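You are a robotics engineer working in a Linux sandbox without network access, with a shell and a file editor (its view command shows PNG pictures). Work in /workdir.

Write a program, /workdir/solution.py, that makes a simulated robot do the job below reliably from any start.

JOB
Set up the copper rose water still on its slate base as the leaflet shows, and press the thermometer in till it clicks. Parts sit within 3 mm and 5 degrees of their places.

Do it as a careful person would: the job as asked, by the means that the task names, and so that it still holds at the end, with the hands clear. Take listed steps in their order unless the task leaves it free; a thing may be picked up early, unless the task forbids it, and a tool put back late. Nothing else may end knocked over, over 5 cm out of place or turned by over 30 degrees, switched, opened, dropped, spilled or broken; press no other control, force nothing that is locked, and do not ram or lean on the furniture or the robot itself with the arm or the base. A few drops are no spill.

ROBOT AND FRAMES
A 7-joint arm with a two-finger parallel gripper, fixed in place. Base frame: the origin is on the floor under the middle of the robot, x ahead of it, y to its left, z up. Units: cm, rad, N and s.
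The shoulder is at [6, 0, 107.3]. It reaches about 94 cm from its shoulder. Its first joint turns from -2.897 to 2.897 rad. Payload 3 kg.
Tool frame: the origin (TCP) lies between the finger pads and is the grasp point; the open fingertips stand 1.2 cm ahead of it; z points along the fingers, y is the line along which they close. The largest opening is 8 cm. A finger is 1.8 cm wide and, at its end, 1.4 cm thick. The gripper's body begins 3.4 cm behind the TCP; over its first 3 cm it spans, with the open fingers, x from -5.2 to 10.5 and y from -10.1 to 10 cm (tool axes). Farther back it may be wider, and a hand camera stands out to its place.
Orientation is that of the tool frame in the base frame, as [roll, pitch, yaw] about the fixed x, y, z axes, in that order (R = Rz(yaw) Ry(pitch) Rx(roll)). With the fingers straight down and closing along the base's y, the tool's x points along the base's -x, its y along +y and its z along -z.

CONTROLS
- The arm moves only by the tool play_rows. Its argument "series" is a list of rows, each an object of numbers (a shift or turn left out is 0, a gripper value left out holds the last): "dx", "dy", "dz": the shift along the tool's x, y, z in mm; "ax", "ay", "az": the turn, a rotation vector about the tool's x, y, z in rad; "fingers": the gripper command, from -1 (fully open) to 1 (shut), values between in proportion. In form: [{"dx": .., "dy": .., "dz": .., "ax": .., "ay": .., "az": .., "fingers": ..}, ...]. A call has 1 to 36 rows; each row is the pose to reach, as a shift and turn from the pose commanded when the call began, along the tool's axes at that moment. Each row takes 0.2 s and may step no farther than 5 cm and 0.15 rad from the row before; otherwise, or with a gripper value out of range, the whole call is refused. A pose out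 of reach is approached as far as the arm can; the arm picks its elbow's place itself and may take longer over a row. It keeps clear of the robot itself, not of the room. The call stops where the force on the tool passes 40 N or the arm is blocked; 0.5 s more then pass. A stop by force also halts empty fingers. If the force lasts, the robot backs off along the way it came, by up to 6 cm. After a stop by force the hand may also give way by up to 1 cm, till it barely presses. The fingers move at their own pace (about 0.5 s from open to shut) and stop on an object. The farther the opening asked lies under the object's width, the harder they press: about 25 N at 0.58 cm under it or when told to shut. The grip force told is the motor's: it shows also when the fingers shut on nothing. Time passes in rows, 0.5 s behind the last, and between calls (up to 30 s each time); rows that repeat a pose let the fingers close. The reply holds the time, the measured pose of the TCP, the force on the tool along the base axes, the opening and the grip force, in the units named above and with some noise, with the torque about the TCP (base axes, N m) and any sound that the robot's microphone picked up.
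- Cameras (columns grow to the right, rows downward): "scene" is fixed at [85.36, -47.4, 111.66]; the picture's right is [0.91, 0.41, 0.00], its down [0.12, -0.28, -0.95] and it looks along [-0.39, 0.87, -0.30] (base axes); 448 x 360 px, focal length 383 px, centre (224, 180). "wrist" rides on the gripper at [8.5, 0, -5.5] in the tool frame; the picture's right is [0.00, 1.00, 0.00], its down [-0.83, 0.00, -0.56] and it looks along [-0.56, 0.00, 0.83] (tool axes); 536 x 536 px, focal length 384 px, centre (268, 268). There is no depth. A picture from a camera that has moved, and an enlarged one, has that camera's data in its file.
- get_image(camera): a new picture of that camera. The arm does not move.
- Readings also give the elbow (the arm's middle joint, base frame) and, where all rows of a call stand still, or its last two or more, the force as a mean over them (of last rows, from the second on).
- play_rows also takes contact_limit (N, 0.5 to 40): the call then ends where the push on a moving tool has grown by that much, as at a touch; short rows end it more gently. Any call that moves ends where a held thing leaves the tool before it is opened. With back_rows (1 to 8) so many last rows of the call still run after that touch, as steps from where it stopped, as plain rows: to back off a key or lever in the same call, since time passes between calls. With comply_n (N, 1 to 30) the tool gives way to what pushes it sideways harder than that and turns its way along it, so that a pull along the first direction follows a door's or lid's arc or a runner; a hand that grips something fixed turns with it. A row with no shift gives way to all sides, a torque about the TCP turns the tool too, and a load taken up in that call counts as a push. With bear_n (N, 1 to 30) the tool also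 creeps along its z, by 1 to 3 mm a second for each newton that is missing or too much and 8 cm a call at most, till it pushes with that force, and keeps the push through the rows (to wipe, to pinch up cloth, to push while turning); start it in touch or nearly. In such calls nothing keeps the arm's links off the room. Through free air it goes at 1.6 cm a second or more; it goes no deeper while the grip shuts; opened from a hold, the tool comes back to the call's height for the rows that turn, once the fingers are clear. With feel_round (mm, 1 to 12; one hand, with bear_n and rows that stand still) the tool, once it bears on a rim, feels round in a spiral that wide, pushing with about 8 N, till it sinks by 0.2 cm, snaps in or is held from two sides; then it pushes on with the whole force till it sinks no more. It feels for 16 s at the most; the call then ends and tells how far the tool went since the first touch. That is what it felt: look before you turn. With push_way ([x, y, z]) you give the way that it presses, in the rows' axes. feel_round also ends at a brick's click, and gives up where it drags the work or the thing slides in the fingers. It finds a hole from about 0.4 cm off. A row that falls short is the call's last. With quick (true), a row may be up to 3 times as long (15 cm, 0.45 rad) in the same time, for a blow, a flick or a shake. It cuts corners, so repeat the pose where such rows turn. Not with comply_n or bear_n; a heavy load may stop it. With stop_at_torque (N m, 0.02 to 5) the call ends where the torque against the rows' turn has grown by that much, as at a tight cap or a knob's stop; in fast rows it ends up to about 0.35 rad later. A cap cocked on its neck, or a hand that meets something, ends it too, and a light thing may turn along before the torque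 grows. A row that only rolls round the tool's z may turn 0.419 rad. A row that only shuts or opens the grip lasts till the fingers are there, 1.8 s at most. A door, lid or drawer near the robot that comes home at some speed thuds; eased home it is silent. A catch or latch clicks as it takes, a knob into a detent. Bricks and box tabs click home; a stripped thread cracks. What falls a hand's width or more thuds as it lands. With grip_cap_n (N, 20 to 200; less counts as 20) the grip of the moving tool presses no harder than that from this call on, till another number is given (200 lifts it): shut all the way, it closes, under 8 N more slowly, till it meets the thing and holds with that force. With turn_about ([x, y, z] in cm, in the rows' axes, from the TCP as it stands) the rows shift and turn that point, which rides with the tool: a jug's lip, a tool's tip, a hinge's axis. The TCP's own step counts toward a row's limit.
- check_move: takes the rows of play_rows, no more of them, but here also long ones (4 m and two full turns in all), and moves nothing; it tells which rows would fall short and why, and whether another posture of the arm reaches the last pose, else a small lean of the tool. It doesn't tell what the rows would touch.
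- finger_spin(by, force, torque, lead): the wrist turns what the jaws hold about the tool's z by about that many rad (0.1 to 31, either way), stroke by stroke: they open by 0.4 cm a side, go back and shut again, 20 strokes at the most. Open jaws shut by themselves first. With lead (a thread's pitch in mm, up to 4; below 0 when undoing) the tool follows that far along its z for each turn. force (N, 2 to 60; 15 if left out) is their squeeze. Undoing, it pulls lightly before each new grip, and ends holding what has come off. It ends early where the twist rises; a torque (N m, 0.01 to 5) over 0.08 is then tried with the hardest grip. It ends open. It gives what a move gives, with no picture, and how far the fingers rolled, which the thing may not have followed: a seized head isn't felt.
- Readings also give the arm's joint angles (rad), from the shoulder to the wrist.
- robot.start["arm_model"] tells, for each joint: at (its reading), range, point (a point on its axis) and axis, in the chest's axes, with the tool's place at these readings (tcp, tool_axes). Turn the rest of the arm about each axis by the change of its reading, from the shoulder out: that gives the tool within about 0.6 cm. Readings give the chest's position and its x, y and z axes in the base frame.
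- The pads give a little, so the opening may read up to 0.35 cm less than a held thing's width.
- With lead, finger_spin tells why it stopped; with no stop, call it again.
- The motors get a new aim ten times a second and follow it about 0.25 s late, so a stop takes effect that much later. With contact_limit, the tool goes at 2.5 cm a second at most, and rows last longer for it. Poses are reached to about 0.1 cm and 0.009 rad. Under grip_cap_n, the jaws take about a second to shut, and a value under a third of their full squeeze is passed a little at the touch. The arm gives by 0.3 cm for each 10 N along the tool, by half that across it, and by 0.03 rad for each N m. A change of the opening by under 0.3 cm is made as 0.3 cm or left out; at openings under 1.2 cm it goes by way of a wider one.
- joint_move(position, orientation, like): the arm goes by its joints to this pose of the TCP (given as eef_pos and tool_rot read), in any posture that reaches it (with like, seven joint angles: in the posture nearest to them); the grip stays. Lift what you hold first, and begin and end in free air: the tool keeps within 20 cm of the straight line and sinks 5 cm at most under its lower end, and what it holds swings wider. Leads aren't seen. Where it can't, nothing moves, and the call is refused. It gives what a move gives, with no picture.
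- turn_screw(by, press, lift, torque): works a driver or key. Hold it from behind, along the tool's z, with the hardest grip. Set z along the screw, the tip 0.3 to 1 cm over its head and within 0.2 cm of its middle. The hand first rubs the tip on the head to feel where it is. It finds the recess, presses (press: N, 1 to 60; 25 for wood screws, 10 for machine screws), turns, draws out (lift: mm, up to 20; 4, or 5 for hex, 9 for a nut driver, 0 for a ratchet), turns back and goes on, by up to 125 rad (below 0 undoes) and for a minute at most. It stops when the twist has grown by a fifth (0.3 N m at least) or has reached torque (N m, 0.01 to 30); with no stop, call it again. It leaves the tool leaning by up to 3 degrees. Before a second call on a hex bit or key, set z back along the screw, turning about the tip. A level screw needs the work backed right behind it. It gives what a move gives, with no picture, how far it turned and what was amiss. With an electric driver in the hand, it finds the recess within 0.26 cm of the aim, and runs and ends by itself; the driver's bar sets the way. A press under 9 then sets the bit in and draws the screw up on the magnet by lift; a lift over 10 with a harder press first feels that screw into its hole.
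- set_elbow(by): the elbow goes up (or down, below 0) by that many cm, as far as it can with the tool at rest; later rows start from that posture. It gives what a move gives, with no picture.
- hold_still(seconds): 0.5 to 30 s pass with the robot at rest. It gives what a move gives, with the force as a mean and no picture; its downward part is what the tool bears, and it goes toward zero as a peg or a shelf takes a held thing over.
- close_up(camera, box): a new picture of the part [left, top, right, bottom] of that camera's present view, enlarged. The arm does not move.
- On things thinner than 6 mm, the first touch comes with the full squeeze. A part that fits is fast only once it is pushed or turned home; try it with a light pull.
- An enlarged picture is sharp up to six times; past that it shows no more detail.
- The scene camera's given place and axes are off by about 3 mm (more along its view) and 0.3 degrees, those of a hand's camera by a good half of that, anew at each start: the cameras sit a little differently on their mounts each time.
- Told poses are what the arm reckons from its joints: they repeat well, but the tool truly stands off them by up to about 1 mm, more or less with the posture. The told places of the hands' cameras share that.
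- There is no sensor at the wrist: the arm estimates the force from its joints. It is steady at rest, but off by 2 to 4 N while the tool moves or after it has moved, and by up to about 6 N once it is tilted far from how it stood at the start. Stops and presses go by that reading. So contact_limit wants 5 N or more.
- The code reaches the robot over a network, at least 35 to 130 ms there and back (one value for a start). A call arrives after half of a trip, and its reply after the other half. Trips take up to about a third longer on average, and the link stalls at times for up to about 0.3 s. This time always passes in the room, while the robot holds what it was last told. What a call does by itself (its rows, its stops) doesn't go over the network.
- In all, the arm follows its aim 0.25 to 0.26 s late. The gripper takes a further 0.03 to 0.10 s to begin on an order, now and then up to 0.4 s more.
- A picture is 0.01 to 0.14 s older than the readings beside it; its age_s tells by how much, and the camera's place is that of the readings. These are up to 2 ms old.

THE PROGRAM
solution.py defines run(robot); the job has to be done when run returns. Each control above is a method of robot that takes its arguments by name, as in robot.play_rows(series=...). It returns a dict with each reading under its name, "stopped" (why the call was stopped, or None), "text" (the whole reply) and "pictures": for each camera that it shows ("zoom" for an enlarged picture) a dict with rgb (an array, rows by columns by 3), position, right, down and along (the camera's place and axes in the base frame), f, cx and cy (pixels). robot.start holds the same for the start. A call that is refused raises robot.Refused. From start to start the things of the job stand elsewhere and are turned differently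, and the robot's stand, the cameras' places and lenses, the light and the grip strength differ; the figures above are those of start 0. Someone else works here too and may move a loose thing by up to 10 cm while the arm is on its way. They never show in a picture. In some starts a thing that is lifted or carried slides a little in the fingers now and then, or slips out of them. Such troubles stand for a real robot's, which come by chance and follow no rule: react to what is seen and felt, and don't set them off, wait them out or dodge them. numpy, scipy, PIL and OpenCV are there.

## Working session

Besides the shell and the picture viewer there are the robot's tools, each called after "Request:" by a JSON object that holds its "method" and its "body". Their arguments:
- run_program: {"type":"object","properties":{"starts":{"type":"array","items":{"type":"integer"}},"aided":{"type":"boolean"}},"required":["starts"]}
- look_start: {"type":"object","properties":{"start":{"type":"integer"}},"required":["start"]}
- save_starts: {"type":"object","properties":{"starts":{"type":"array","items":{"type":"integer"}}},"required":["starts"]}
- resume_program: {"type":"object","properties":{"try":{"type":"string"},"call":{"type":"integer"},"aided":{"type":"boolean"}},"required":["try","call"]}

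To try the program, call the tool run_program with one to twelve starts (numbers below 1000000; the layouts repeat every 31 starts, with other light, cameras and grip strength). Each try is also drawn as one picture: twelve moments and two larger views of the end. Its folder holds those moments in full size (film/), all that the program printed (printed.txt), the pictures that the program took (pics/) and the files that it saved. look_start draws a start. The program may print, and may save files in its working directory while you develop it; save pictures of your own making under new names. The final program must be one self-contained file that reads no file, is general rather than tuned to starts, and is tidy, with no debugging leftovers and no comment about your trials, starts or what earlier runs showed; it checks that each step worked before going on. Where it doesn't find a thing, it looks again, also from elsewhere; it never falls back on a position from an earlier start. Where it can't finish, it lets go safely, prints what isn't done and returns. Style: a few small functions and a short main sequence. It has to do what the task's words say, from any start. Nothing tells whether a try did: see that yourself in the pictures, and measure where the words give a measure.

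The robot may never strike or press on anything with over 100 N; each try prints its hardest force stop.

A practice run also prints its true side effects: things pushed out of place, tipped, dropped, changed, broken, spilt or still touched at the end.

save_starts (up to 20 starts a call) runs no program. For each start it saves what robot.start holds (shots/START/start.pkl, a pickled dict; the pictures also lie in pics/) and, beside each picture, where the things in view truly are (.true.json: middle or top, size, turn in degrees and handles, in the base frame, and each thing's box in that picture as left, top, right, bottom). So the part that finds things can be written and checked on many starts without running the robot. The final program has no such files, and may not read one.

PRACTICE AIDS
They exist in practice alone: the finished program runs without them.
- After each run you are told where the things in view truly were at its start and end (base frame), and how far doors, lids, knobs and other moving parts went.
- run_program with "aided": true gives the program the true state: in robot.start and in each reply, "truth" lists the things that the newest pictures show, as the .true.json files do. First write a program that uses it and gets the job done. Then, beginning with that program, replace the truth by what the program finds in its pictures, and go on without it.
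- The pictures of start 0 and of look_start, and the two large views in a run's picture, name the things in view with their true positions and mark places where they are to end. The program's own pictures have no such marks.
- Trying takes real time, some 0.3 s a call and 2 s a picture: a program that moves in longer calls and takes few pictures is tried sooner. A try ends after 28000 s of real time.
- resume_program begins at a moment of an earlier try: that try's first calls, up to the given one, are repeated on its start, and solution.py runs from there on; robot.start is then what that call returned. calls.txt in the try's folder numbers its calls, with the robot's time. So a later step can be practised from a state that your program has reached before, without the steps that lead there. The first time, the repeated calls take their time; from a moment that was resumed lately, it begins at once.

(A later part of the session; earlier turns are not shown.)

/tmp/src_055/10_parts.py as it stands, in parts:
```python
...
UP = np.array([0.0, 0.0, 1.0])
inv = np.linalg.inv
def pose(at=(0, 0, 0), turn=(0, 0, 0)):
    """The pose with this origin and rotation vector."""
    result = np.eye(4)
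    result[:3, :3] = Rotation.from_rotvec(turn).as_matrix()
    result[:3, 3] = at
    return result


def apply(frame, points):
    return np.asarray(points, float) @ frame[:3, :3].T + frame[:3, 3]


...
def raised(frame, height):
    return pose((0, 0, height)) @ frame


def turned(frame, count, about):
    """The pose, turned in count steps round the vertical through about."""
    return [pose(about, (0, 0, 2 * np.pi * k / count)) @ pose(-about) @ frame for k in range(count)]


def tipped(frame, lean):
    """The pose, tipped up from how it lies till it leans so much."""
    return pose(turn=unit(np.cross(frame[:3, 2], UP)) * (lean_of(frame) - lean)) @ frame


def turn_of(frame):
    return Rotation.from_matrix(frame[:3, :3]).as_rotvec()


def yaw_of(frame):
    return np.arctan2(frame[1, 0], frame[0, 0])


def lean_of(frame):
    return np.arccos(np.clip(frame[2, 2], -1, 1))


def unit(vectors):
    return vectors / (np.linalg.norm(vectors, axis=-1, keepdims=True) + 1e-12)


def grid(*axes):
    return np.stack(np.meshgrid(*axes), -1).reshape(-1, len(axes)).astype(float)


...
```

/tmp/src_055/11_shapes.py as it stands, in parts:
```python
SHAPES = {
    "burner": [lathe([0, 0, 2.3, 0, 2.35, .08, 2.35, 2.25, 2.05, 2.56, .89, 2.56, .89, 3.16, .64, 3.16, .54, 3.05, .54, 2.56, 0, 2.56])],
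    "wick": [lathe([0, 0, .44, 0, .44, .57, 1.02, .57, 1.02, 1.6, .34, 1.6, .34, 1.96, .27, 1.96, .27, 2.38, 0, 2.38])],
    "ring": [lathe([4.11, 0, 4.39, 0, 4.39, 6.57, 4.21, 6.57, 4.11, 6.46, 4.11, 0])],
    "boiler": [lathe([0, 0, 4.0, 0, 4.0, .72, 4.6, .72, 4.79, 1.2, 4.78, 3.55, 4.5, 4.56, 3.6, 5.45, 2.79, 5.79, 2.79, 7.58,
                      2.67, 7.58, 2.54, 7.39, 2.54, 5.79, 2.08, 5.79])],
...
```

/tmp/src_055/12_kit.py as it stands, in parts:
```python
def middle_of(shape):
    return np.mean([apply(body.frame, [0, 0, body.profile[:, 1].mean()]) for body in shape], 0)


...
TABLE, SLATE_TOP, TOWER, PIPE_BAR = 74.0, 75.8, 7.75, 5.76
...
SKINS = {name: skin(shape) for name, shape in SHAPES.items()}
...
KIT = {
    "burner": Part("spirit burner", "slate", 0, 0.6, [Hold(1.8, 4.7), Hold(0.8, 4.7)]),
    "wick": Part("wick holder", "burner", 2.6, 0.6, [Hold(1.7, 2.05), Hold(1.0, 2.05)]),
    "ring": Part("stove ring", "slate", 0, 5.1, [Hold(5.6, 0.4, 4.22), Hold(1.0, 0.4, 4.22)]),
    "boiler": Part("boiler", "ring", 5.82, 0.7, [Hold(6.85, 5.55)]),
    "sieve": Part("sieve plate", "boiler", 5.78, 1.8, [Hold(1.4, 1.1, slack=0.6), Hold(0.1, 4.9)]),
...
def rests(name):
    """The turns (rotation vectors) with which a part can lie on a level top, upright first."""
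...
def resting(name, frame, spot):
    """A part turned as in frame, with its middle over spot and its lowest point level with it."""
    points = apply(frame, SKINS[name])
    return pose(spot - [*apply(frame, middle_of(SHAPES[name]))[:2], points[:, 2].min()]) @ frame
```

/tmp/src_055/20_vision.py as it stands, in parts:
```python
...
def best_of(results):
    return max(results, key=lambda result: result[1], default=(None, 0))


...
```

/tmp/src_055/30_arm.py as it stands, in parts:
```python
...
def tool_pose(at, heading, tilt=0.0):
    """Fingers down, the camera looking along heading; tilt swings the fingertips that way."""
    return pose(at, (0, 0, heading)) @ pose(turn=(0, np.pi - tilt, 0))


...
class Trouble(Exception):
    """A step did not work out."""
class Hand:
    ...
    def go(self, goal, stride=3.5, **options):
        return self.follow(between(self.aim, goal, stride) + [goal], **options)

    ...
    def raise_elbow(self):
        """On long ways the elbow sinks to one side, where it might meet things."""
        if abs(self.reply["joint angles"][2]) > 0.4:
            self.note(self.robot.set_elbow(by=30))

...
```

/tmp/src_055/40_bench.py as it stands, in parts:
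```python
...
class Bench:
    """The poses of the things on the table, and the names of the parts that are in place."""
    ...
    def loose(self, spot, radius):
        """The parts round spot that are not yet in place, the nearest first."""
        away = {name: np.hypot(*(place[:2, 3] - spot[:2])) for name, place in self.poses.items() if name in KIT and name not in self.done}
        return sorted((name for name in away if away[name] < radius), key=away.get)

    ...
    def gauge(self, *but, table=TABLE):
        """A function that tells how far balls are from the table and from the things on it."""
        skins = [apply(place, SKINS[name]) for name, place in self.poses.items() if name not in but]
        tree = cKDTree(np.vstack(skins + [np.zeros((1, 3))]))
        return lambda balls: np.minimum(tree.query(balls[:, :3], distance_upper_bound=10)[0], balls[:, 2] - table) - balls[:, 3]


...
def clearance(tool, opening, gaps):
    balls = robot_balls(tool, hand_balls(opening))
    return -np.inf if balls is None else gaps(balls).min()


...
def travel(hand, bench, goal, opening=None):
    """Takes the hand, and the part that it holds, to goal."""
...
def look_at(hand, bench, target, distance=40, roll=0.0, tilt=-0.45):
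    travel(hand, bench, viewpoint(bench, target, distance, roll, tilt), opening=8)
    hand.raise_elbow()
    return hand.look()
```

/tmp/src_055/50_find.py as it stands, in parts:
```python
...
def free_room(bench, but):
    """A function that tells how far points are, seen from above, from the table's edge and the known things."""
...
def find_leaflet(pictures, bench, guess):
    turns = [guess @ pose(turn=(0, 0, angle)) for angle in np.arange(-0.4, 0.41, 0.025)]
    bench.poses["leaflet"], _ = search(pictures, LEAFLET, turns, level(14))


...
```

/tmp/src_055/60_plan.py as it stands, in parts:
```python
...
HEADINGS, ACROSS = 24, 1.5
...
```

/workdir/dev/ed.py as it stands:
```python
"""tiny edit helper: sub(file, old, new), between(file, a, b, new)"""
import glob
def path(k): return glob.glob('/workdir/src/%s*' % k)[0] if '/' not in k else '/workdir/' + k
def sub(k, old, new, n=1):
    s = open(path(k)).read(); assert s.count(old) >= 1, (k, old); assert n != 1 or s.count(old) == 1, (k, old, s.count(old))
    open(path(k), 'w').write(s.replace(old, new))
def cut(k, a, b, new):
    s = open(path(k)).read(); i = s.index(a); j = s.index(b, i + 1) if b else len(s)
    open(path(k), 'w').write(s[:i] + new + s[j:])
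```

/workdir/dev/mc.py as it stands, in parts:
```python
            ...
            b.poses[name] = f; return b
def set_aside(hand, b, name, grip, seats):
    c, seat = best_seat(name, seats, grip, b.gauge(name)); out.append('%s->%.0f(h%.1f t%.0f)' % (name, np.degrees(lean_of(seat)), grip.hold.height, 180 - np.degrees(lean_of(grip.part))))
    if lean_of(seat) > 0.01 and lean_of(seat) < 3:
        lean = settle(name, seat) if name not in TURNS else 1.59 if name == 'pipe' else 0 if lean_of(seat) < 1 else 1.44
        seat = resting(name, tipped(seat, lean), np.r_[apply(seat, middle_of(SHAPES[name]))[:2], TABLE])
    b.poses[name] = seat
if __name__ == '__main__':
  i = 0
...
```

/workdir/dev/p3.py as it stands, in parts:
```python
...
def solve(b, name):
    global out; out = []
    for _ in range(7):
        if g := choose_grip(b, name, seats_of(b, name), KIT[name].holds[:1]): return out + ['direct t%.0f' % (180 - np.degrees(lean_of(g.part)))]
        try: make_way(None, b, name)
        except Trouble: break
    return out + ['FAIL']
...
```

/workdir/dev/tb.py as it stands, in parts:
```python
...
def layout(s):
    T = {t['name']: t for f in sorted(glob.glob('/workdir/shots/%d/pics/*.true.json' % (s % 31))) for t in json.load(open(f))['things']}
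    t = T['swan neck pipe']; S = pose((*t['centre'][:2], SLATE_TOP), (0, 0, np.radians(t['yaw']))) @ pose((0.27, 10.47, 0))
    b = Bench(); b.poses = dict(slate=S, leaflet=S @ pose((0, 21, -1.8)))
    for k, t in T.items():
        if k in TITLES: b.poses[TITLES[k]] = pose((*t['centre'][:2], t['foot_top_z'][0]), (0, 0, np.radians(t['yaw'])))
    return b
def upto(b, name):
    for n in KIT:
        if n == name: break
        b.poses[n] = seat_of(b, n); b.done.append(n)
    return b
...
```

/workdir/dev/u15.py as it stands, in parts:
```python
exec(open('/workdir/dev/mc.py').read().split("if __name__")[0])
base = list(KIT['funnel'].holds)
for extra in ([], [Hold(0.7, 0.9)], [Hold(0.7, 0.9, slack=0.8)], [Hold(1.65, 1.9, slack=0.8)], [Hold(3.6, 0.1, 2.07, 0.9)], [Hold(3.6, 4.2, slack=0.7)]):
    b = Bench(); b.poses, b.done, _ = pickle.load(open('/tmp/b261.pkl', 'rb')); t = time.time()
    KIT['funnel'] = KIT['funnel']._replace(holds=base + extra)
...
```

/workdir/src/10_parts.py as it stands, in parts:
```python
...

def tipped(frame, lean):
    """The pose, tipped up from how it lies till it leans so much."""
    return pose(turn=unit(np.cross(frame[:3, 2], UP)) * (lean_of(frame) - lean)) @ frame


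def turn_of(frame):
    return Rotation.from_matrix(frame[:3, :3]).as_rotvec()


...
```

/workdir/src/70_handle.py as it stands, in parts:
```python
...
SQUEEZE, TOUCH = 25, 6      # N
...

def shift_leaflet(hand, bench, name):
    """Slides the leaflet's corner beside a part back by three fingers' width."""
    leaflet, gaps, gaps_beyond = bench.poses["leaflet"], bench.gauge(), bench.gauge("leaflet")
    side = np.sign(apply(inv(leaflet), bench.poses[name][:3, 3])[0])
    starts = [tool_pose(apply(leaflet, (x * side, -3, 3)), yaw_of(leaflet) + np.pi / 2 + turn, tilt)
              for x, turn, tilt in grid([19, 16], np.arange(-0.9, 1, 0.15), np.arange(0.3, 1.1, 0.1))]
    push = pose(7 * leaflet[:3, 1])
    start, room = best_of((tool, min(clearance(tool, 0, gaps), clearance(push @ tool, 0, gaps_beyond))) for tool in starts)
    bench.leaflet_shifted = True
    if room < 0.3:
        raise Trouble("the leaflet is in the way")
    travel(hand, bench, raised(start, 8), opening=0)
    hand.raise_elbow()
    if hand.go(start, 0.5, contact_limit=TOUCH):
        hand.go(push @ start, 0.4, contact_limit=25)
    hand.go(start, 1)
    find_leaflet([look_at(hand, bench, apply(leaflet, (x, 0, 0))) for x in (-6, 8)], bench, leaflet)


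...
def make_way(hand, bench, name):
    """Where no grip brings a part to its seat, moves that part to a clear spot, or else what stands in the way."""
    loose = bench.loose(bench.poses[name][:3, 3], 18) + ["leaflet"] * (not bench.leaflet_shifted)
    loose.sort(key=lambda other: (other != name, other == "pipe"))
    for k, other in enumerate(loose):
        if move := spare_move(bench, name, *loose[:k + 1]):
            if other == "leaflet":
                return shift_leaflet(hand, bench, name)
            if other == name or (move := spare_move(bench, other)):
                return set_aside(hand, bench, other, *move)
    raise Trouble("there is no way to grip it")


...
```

```bash
cd /workdir && python3 - <<'P'
import sys; sys.path.insert(0,'dev')
from ed import *
s = open('src/60_plan.py').read().rstrip('\n').replace('\n\n\n\n\n', '\n\n\n')
s += '''


def choose_push(bench, name, starts, shift):
    """The start from which the shut fingers have most room to come down beside a thing and shift it so, or None."""
    gaps, gaps_beyond = bench.gauge(), bench.gauge(name)

    def room(tool):
        if (least := clearance(tool, 0, gaps)) < 0.15:
            return least
        return min(least, *(clearance(raised(tool, height), 0, gaps) for height in (1.5, 4)),
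                   *(clearance(pose(share * shift) @ tool, 0, gaps_beyond) for share in np.linspace(0.2, 1, 5)))

    start, least = best_of((tool, room(tool)) for tool in starts)
    return start if least > 0.15 else None


def ways_out(bench, name):
    """Shifts along the table that take a hemmed-in part to where it has more room, the best first."""
    middle, room, found = apply(bench.poses[name], middle_of(SHAPES[name])), free_room(bench, name), []
    for frame in turned(bench.poses["slate"], HEADINGS, middle):
        lengths = np.arange(0, 15, 0.5)
        rooms = room(middle + np.outer(lengths, frame[:3, 0]), 7)
        gains = (rooms - rooms[0] - 0.1 * lengths) * (np.minimum.accumulate(rooms) > rooms[0] - 0.4)
        found.append((gains.max(), lengths[gains.argmax()] * frame[:3, 0]))
    return [shift for gain, shift in sorted(found, key=lambda pair: -pair[0]) if gain > 1]
'''
open('src/60_plan.py', 'w').write(s)
cut('70', 'def shift_leaflet(', 'def set_aside(', '''def push(hand, bench, start, shift, force):
    travel(hand, bench, raised(start, 8), opening=0)
    hand.raise_elbow()
    if hand.go(start, 0.5, contact_limit=TOUCH):
        hand.go(pose(shift) @ start, 0.4, contact_limit=force)
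    hand.go(start, 1)


def shift_leaflet(hand, bench, name):
    """Slides the leaflet's corner beside a part back by three fingers' width."""
    leaflet, bench.leaflet_shifted = bench.poses["leaflet"], True
    side, shift = np.sign(apply(inv(leaflet), bench.poses[name][:3, 3])[0]), 7 * leaflet[:3, 1]
    starts = [tool_pose(apply(leaflet, (x * side, -3, 3)), yaw_of(leaflet) + np.pi / 2 + turn, tilt)
              for x, turn, tilt in grid([19, 16], np.arange(-0.9, 1, 0.15), np.arange(0.3, 1.1, 0.1))]
    if (start := choose_push(bench, "leaflet", starts, shift)) is None:
        raise Trouble("the leaflet is in the way")
    push(hand, bench, start, shift, 25)
    find_leaflet([look_at(hand, bench, apply(leaflet, (x, 0, 0))) for x in (-6, 8)], bench, leaflet)


def nudge_out(hand, bench, name):
    """Pushes a part out of a corner where it can't be gripped."""
    points = apply(bench.poses[name], SKINS[name])
    middle, tall = np.r_[points[:, :2].mean(0), TABLE], points[:, 2].max() - TABLE
    for shift in ways_out(bench, name):
        way, across = unit(shift), unit(np.cross(UP, shift))
        rear = np.max((middle - points) @ way) + 1.6
        starts = [tool_pose(middle - back * way + aside * across + height * UP, np.arctan2(*way[1::-1]) + turn, tilt) @ pose(-1.2 * UP)
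                  for back, aside, height, turn, tilt in grid([rear - 1, rear], [0, -0.6, 0.6], np.minimum([0.35 * tall, 0.65 * tall], 3),
                                                              np.arange(12) * np.pi / 6, [0, -0.4, 0.4, -0.8, 0.8])]
        if (start := choose_push(bench, name, starts, shift + way)) is not None:
            push(hand, bench, start, shift + way, 10)
            bench.poses[name] = pose(shift) @ bench.poses[name]
            return find_again(hand, bench, name)
    raise Trouble("there is no way to grip it")


''')
sub('70', '''                return set_aside(hand, bench, other, *move)
    raise Trouble("there is no way to grip it")
''', '''                return set_aside(hand, bench, other, *move)
    nudge_out(hand, bench, name)
''')
P
cat > dev/mp.py <<'P'
"""mp.py k n: planner on small parts lying against the fixed things"""
exec(open('/workdir/dev/mc.py').read().split("if __name__")[0])
def push(hand, b, start, shift, force):
    out.append('PUSH%s t%.0f z%.1f' % ((shift @ b.poses['slate'][:3, :3])[:2].round(1), 180 - np.degrees(lean_of(start)), apply(start, 1.2 * UP)[2] - TABLE))
def find_again(hand, b, name): pass
def against(s, name, seed):
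    rng = np.random.default_rng([s, list(KIT).index(name), seed]); b = layout(s)
    if name not in b.poses: return
    upto(b, name); gaps = b.gauge(name, table=-np.inf); R = [r for r in rests(name) if r[1] < 2.5]
    for _ in range(3000):
        spot = apply(b.poses['slate'], (rng.uniform(-16, 16), rng.uniform(-22, -6), -1.8))
        f = resting(name, pose(turn=(0, 0, rng.uniform(0, 6.3))) @ pose(turn=R[rng.integers(len(R))]), spot)
        g = gaps(np.insert(apply(f, SKINS[name][::2]), 3, 0, 1)).min()
        if 0.2 < g < 0.5: b.poses[name] = f; return b
if __name__ == '__main__':
    k, n = int(sys.argv[1]), int(sys.argv[2]); i = 0
    if k == 0:
        b = Bench(); b.poses, b.done, _ = pickle.load(open('/tmp/b261.pkl', 'rb')); t = time.time(); print('261', solve(b, 'funnel'), '%.0fs' % (time.time() - t), flush=True)
    for s in range(31):
        for name in sys.argv[3:]:
            i += 1
            if (i + s) % n != k: continue
            b = against(s, name, 0); t = time.time()
            if b: print(s, name, '%.0f' % np.degrees(lean_of(b.poses[name])), apply(inv(b.poses['slate']), apply(b.poses[name], middle_of(SHAPES[name])))[:2].round(1), solve(b, name), '%.0fs' % (time.time() - t), flush=True)
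P
export OMP_NUM_THREADS=1; (timeout 560 python3 dev/mp.py 0 3 wick funnel > /tmp/g0.txt 2>&1 & timeout 560 python3 dev/mp.py 1 3 wick funnel thermometer > /tmp/g1.txt 2>&1; wait); cat /tmp/g0.txt /tmp/g1.txt
```

```text
261 ['PUSH[-11.7   6.7] t23 z2.7', 'direct t50'] 23s
0 wick 90 [-13.8  -8.2] ['wick->90(h1.7 t70)', 'direct t50'] 5s
1 thermometer 0 [ -0.6 -12.6] ['direct t0'] 0s
2 funnel 90 [ 10.  -20.8] ['direct t40'] 1s
3 wick 0 [-15.9  -6.1] ['direct t0'] 0s
4 thermometer 0 [-10.4 -12.8] ['direct t10'] 0s
Traceback (most recent call last):
  File "/workdir/dev/mp.py", line 24, in <module>
    if b: print(s, name, '%.0f' % np.degrees(lean_of(b.poses[name])), apply(inv(b.poses['slate']), apply(b.poses[name], middle_of(SHAPES[name])))[:2].round(1), solve(b, name), '%.0fs' % (time.time() - t), flush=True)
                                                                                                                                                                ~~~~~^^^^^^^^^
  File "<string>", line 23, in solve
  File "/workdir/src/70_handle.py", line 221, in make_way
    if other == name or (move := spare_move(bench, other)):
                                 ~~~~~~~~~~^^^^^^^^^^^^^^
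  File "/workdir/src/60_plan.py", line 132, in spare_move
    if grip := choose_grip(bench, name, seats, KIT[name].holds, *ignored):
               ~~~~~~~~~~~^^^^^^^^^^^^^^^^^^^^^^^^^^^^^^^^^^^^^^^^^^^^^^^
  File "/workdir/src/60_plan.py", line 124, in choose_grip
    if cost < least and (cost := cost + best_seat(name, seats, grip, gaps)[0]) < least:
                                        ~~~~~~~~~^^^^^^^^^^^^^^^^^^^^^^^^^
  File "/workdir/src/60_plan.py", line 109, in best_seat
    return min(((awkwardness(name, seat, grip, gaps, margin), seat) for seat in seats), key=lambda pair: pair[0])
ValueError: min() iterable argument is empty
```

```bash
cd /workdir && python3 - <<'P'
import sys; sys.path.insert(0,'dev')
from ed import *
cut('10', 'def tipped(', 'def turn_of(', '''def tipped(frame, lean):
    """The pose, tipped up from how it lies (or over, about its x, if it stands) till it leans so much."""
    axis = unit(np.cross(frame[:3, 2], UP)) if lean_of(frame) > 0.05 else frame[:3, 0]
    return pose(turn=axis * (lean_of(frame) - lean)) @ frame


''')
sub('60', 'frame[:3, 0]), 7)', 'frame[:3, 0]), 5.5)')
sub('70', '''    loose = bench.loose(bench.poses[name][:3, 3], 18) + ["leaflet"] * (not bench.leaflet_shifted)
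    loose.sort(key=lambda other: (other != name, other == "pipe"))
''', '''    loose = [name, *(other for other in bench.loose(bench.poses[name][:3, 3], 18) if other not in (name, "pipe"))]
    loose += ["leaflet"] * (not bench.leaflet_shifted)
''')
P
sed -i 's/(i + s) % n != k/(i * 7 + s) % n != k/' dev/mp.py
export OMP_NUM_THREADS=1; (timeout 570 python3 dev/mp.py 0 2 wick > /tmp/g0.txt 2>&1 & timeout 570 python3 dev/mp.py 0 1 funnel > /tmp/g1.txt 2>&1; wait); cat /tmp/g0.txt /tmp/g1.txt | grep -v "\['direct"; cat /tmp/g0.txt /tmp/g1.txt | wc -l
```

```text
261 ['PUSH[-4.3  2.5] t23 z2.7', 'funnel->90(h3.6 t80)', 'direct t10'] 20s
261 ['PUSH[-4.3  2.5] t23 z2.7', 'funnel->90(h3.6 t80)', 'direct t10'] 20s
0 funnel 90 [-12.9 -11.9] ['PUSH[-0.  -5.5] t46 z2.7', 'funnel->90(h3.0 t80)', 'direct t10'] 24s
3 funnel 90 [ 16.  -20.2] ['funnel->90(h3.0 t110)', 'direct t10'] 5s
5 funnel 0 [ 0.4 -8.5] ['FAIL'] 6s
6 funnel 90 [ -9.1 -18.7] ['funnel->90(h3.6 t80)', 'direct t10'] 6s
7 funnel 0 [-0.7 -7.8] ['FAIL'] 10s
8 funnel 62 [15.3 -9.6] ['pot->0(h6.5 t0)', 'funnel->90(h3.6 t70)', 'direct t10'] 27s
9 funnel 0 [-3.3 -8.4] ['FAIL'] 8s
10 funnel 90 [  4.  -20.8] ['FAIL'] 16s
13 funnel 62 [-12.9  -8.9] ['PUSH[-2.5 -4.3] t46 z2.7', 'direct t50'] 19s
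14 funnel 90 [ 11.6 -13.3] ['funnel->90(h3.0 t110)', 'direct t10'] 6s
15 funnel 62 [-12.4  -8.4] ['PUSH[-3.  -5.2] t46 z2.7', 'funnel->0(h3.6 t60)', 'direct t0'] 23s
16 funnel 90 [ 12.2 -21.6] ['funnel->90(h3.0 t90)', 'direct t10'] 5s
17 funnel 0 [ 0.7 -8.5] ['FAIL'] 10s
19 funnel 62 [15.3 -7.5] ['pot->0(h6.5 t0)', 'direct t50'] 9s
20 funnel 90 [ 14.3 -17.2] ['coil->0(h10.2 t0)', 'funnel->90(h3.6 t90)', 'direct t10'] 13s
23 funnel 0 [-2.9 -7.6] ['FAIL'] 7s
27 funnel 0 [ -1.2 -21. ] ['coil->0(h10.2 t0)', 'direct t0'] 5s
28 funnel 90 [ 12.  -10.9] ['coil->0(h10.2 t0)', 'funnel->90(h3.6 t100)', 'direct t30'] 15s
30 funnel 0 [ 2.3 -7.7] ['FAIL'] 6s
33
```

```bash
cd /workdir && ls -la && cat build.sh && cat dev/x9.py && cat dev/_state.py | head -30 && diff <(cat src/*.py) <(cat /tmp/src_055/*.py) | head -200
```

```text
total 120
drwxr-xr-x   9 agent agent  4096 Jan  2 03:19 .
drwxr-xr-x  22 root  root   4096 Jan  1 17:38 ..
drwxr-xr-x   2 agent agent  4096 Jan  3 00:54 __pycache__
-rwxr-xr-x   1 agent agent   392 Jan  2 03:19 build.sh
drwxr-xr-x   2 agent agent  4096 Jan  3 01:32 dev
drwxr-xr-x   2 agent agent  4096 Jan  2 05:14 pics
drwxr-xr-x 177 agent agent  4096 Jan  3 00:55 runs
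drwxr-xr-x  36 agent agent  4096 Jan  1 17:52 shots
-rw-r--r--   1 agent agent 71825 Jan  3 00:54 solution.py
drwxr-xr-x   2 agent agent  4096 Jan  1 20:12 src
drwxr-xr-x   3 agent agent  4096 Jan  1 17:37 start0
#!/bin/bash
# usage: build.sh [dev files...]
cd /workdir
python3 - "$@" <<'P'
import sys, glob, re
text = ''
for f in sorted(glob.glob('src/*.py')) + sys.argv[1:]:
    t = open(f).read().strip('\n')
    text += ('' if not text else '\n\n\n') + t
open('solution.py', 'w').write(re.sub(r'\n{4,}', '\n\n\n', text) + '\n')
P
python3 -m py_compile solution.py && echo built $(wc -l < solution.py)
def body(robot):
    hand, bench = Hand(robot), Bench(); HAND[:] = [hand]
    bench.poses = {k: np.array(v) for k, v in POSES.items()}; bench.done = list(DONE); hand.mount = np.array(MOUNT)
    step = fit_part; hand.look()
    for _ in range(5):
        try: step(hand, bench, 'column'); step = fit_part
        except Trouble as t:
            print('T', t, len(robot.log)); step = recover
            for e in robot.log[-4:]: print(e['n'], e['name'], e['text'][:700].replace('\n', ' | '))
        if 'column' in bench.done: break
    for e in robot.log:
        if e['name'] == 'joint_move' or 'leant' in e['text']: print(e['n'], e['name'], np.array(e['kw'].get('like', [])), np.array(e['state']['joint angles']), np.array(e['state']['eef_pos']), e['state']['clock'], e['text'].split('\n')[-1])
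    print(bench.done)
def run(robot): traced(robot, body)
POSES = {'slate': [[0.7097703451786678, 0.7044331459442796, 0.0, 41.04418588663371], [-0.7044331459442796, 0.7097703451786678, 0.0, 46.33672427785582], [0.0, 0.0, 1.0, 75.80008005250995], [0.0, 0.0, 0.0, 1.0]], 'leaflet': [[0.7595668487146232, 0.6503075163245636, 0.012583185030584029, 58.62095787721229], [-0.650399731998347, 0.7592059455868004, 0.02421819155367617, 63.49148511487426], [0.006196043109505457, -0.02657943561157039, 0.9996275019487788, 74.03308703084335], [0.0, 0.0, 0.0, 1.0]], 'burner': [[0.7097703451786678, 0.7044331459442796, 0.0, 35.54346571149904], [-0.7044331459442796, 0.7097703451786678, 0.0, 51.79608115892399], [0.0, 0.0, 1.0, 75.80008005250995], [0.0, 0.0, 0.0, 1.0]], 'wick': [[0.7097703451786678, 0.7044331459442796, 0.0, 35.54346571149904], [-0.7044331459442796, 0.7097703451786678, 0.0, 51.79608115892399], [0.0, 0.0, 1.0, 78.40008005250995], [0.0, 0.0, 0.0, 1.0]], 'ring': [[0.7097703451786678, 0.7044331459442796, 0.0, 35.54346571149904], [-0.7044331459442796, 0.7097703451786678, 0.0, 51.79608115892399], [0.0, 0.0, 1.0, 75.80008005250995], [0.0, 0.0, 0.0, 1.0]], 'boiler': [[0.7097703451786678, 0.7044331459442796, 0.0, 35.54346571149904], [-0.7044331459442796, 0.7097703451786678, 0.0, 51.79608115892399], [0.0, 0.0, 1.0, 81.62008005250996], [0.0, 0.0, 0.0, 1.0]], 'sieve': [[0.7097703451786678, 0.7044331459442796, 0.0, 35.54346571149904], [-0.7044331459442796, 0.7097703451786678, 0.0, 51.79608115892399], [0.0, 0.0, 1.0, 87.40008005250996], [0.0, 0.0, 0.0, 1.0]], 'column': [[0.7097703451786678, 0.7044331459442796, 0.0, 35.54346571149904], [-0.7044331459442796, 0.7097703451786678, 0.0, 51.79608115892399], [0.0, 0.0, 1.0, 88.20008005250996], [0.0, 0.0, 0.0, 1.0]], 'basket': [[0.7097703451786678, 0.7044331459442796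, 0.0, 35.54346571149904], [-0.7044331459442796, 0.7097703451786678, 0.0, 51.79608115892399], [0.0, 0.0, 1.0, 89.60008005250997], [0.0, 0.0, 0.0, 1.0]], 'helmet': [[0.7097703451786678, 0.7044331459442796, 0.0, 35.54346571149904], [-0.7044331459442796, 0.7097703451786678, 0.0, 51.79608115892399], [0.0, 0.0, 1.0, 93.40008005250996], [0.0, 0.0, 0.0, 1.0]], 'bottle': [[0.7097703451786678, 0.7044331459442796, 0.0, 46.54490606176839], [-0.7044331459442796, 0.7097703451786678, 0.0, 40.877367396787655], [0.0, 0.0, 1.0, 75.80008005250995], [0.0, 0.0, 0.0, 1.0]], 'tripod': [[0.22058394832774075, -0.9753600913411723, 0.003926061523314772, 68.22872154685993], [0.9753629096154502, 0.22056801616738364, -0.004116405041771038, 41.00156418166253], [0.0031490135959904237, 0.004737347667739637, 0.9999838204943351, 74.05213562648503], [0.0, 0.0, 0.0, 1.0]], 'pot': [[0.9999969168477664, -1.1965645354932415e-05, 0.002483173732277878, 56.789781459945026], [8.135433505417321e-06, 0.9999988103582869, 0.0015424706888916197, 28.217767483653862], [-0.0024831892348480583, -0.0015424457315248888, 0.9999957273070667, 74.03259652994589], [0.0, 0.0, 0.0, 1.0]], 'coil': [[0.9999798660404232, -2.1002583968323123e-05, 0.006345634142338694, 57.661372373518255], [6.538200376068372e-07, 0.9999948584614081, 0.0032067195575203704, 14.450237714633516], [-0.006345668865412631, -0.0032066508446556724, 0.999974724619083, 74.00052835666895], [0.0, 0.0, 0.0, 1.0]], 'lid': [[0.9999992989435456, -5.602368029327055e-06, 0.0011840950260374485, 74.25089825988992], [5.657571810486667e-06, 0.9999999988973897, -4.6617729021575066e-05, 24.628554040512242], [-0.0011840947635621782, 4.66243954425558e-05, 0.9999992978726318, 73.99671821428906], [0.0, 0.0, 0.0, 1.0]], 'pipe': [[0.7091242531429439, 0.7050816701604884, -0.0016223464977288163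, 33.454186803672826], [-0.7050818046593121, 0.7091257340653427, 0.0005848287414138198, 39.08356846539748], [0.0015627996768641963, 0.0007291707519297459, 0.9999985129824868, 74.60666203987877], [0.0, 0.0, 0.0, 1.0]], 'thermometer': [[0.9999999499903158, 3.279942559334399e-07, -0.000316258215880325, 45.00777446060066], [-1.6869736807459282e-07, 0.999999873146969, 0.0005036923839112637, 18.413979643641362], [0.0003162583409702204, -0.0005036923053698377, 0.9999998231373463, 73.99845735024233], [0.0, 0.0, 0.0, 1.0]], 'funnel': [[0.19662657457138275, 0.9024077675663313, 0.38340345748085647, 22.948030986978385], [-0.4470640162195998, 0.43053818839106983, -0.7840731048432519, 45.819893855939924], [-0.8726234901570813, -0.017236280714995007, 0.48808929004147183, 74.28022794934965], [0.0, 0.0, 0.0, 1.0]]}
DONE = ['burner', 'wick', 'ring', 'boiler', 'sieve', 'column', 'basket', 'helmet', 'bottle']
MOUNT = [[0.9999999181596508, 0.0003494646701656104, -0.0002038507691424193, 0.028595619842565367], [-0.00034959346203117437, 0.999999739115871, -0.0006321017332490091, -0.04943604186390388], [0.00020362981873726796, 0.0006321729464137047, 0.9999997794461071, -0.02192543327169577], [0.0, 0.0, 0.0, 1.0]]
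51,53c51,52
<     """The pose, tipped up from how it lies (or over, about its x, if it stands) till it leans so much."""
<     axis = unit(np.cross(frame[:3, 2], UP)) if lean_of(frame) > 0.05 else frame[:3, 0]
<     return pose(turn=axis * (lean_of(frame) - lean)) @ frame
---
>     """The pose, tipped up from how it lies till it leans so much."""
>     return pose(turn=unit(np.cross(frame[:3, 2], UP)) * (lean_of(frame) - lean)) @ frame
1129a1129,1130
> 
> 
1137,1161d1137
< def choose_push(bench, name, starts, shift):
<     """The start from which the shut fingers have most room to come down beside a thing and shift it so, or None."""
<     gaps, gaps_beyond = bench.gauge(), bench.gauge(name)
< 
<     def room(tool):
<         if (least := clearance(tool, 0, gaps)) < 0.15:
<             return least
<         return min(least, *(clearance(raised(tool, height), 0, gaps) for height in (1.5, 4)),
<                    *(clearance(pose(share * shift) @ tool, 0, gaps_beyond) for share in np.linspace(0.2, 1, 5)))
< 
<     start, least = best_of((tool, room(tool)) for tool in starts)
<     return start if least > 0.15 else None
< 
< 
< def ways_out(bench, name):
<     """Shifts along the table that take a hemmed-in part to where it has more room, the best first."""
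<     middle, room, found = apply(bench.poses[name], middle_of(SHAPES[name])), free_room(bench, name), []
<     for frame in turned(bench.poses["slate"], HEADINGS, middle):
<         lengths = np.arange(0, 15, 0.5)
<         rooms = room(middle + np.outer(lengths, frame[:3, 0]), 5.5)
<         gains = (rooms - rooms[0] - 0.1 * lengths) * (np.minimum.accumulate(rooms) > rooms[0] - 0.4)
<         found.append((gains.max(), lengths[gains.argmax()] * frame[:3, 0]))
<     return [shift for gain, shift in sorted(found, key=lambda pair: -pair[0]) if gain > 1]
< 
< 
1175,1177c1151,1152
<     """Sees how the part really sits in the fingers, where it may have slid, swung or twisted."""
<     part, hold = hand.grip
<     points = apply(hand.tool @ part, SKINS[hand.held][::9])
---
>     """Sees how the part really sits in the fingers, where it may have slid or swung."""
>     points = apply(hand.tool @ hand.grip.part, SKINS[hand.held][::9])
1179,1181c1154,1155
<     shape = [body._replace(frame=part @ body.frame) for body in SHAPES[hand.held]]
<     twist = np.r_[0, 0, 0, np.abs(part @ hold.axis)[:3, 2]] * 0.22 * (hand.held in TURNS and not hold.wall)
<     frame, score = fit([picture], shape, hand.tool, twist + [.06, .03, .04, .01, .02, .015])
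---
>     shape = [body._replace(frame=hand.grip.part @ body.frame) for body in SHAPES[hand.held]]
>     frame, score = fit([picture], shape, hand.tool, [.06, .03, .04, .01, .02, .015])
1184c1158
<         moved = best_of(fit([picture], shape, start, twist + [.8, .1, 1.2, .03, .35, .03]) for start in starts)
---
>         moved = best_of(fit([picture], shape, start, [.8, .1, 1.2, .03, .35, .03]) for start in starts)
1189c1163
<     hand.grip = Grip(inv(hand.tool) @ frame @ part, hold)
---
>     hand.grip = hand.grip._replace(part=inv(hand.tool) @ frame @ hand.grip.part)
1327,1334d1300
< def push(hand, bench, start, shift, force):
<     travel(hand, bench, raised(start, 8), opening=0)
<     hand.raise_elbow()
<     if hand.go(start, 0.5, contact_limit=TOUCH):
<         hand.go(pose(shift) @ start, 0.4, contact_limit=force)
<     hand.go(start, 1)
< 
< 
1337,1338c1303,1304
<     leaflet, bench.leaflet_shifted = bench.poses["leaflet"], True
<     side, shift = np.sign(apply(inv(leaflet), bench.poses[name][:3, 3])[0]), 7 * leaflet[:3, 1]
---
>     leaflet, gaps, gaps_beyond = bench.poses["leaflet"], bench.gauge(), bench.gauge("leaflet")
>     side = np.sign(apply(inv(leaflet), bench.poses[name][:3, 3])[0])
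1341c1307,1310
<     if (start := choose_push(bench, "leaflet", starts, shift)) is None:
---
>     push = pose(7 * leaflet[:3, 1])
>     start, room = best_of((tool, min(clearance(tool, 0, gaps), clearance(push @ tool, 0, gaps_beyond))) for tool in starts)
>     bench.leaflet_shifted = True
>     if room < 0.3:
1343c1312,1316
<     push(hand, bench, start, shift, 25)
---
>     travel(hand, bench, raised(start, 8), opening=0)
>     hand.raise_elbow()
>     if hand.go(start, 0.5, contact_limit=TOUCH):
>         hand.go(push @ start, 0.4, contact_limit=25)
>     hand.go(start, 1)
1347,1363d1319
< def nudge_out(hand, bench, name):
<     """Pushes a part out of a corner where it can't be gripped."""
<     points = apply(bench.poses[name], SKINS[name])
<     middle, tall = np.r_[points[:, :2].mean(0), TABLE], points[:, 2].max() - TABLE
<     for shift in ways_out(bench, name):
<         way, across = unit(shift), unit(np.cross(UP, shift))
<         rear = np.max((middle - points) @ way) + 1.6
<         starts = [tool_pose(middle - back * way + aside * across + height * UP, np.arctan2(*way[1::-1]) + turn, tilt) @ pose(-1.2 * UP)
<                   for back, aside, height, turn, tilt in grid([rear - 1, rear], [0, -0.6, 0.6], np.minimum([0.35 * tall, 0.65 * tall], 3),
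<                                                               np.arange(12) * np.pi / 6, [0, -0.4, 0.4, -0.8, 0.8])]
<         if (start := choose_push(bench, name, starts, shift + way)) is not None:
<             push(hand, bench, start, shift + way, 10)
<             bench.poses[name] = pose(shift) @ bench.poses[name]
<             return find_again(hand, bench, name)
<     raise Trouble("there is no way to grip it")
< 
< 
1374,1375c1330,1331
<     loose = [name, *(other for other in bench.loose(bench.poses[name][:3, 3], 18) if other not in (name, "pipe"))]
<     loose += ["leaflet"] * (not bench.leaflet_shifted)
---
>     loose = bench.loose(bench.poses[name][:3, 3], 18) + ["leaflet"] * (not bench.leaflet_shifted)
>     loose.sort(key=lambda other: (other != name, other == "pipe"))
1382c1338
<     nudge_out(hand, bench, name)
---
>     raise Trouble("there is no way to grip it")
```

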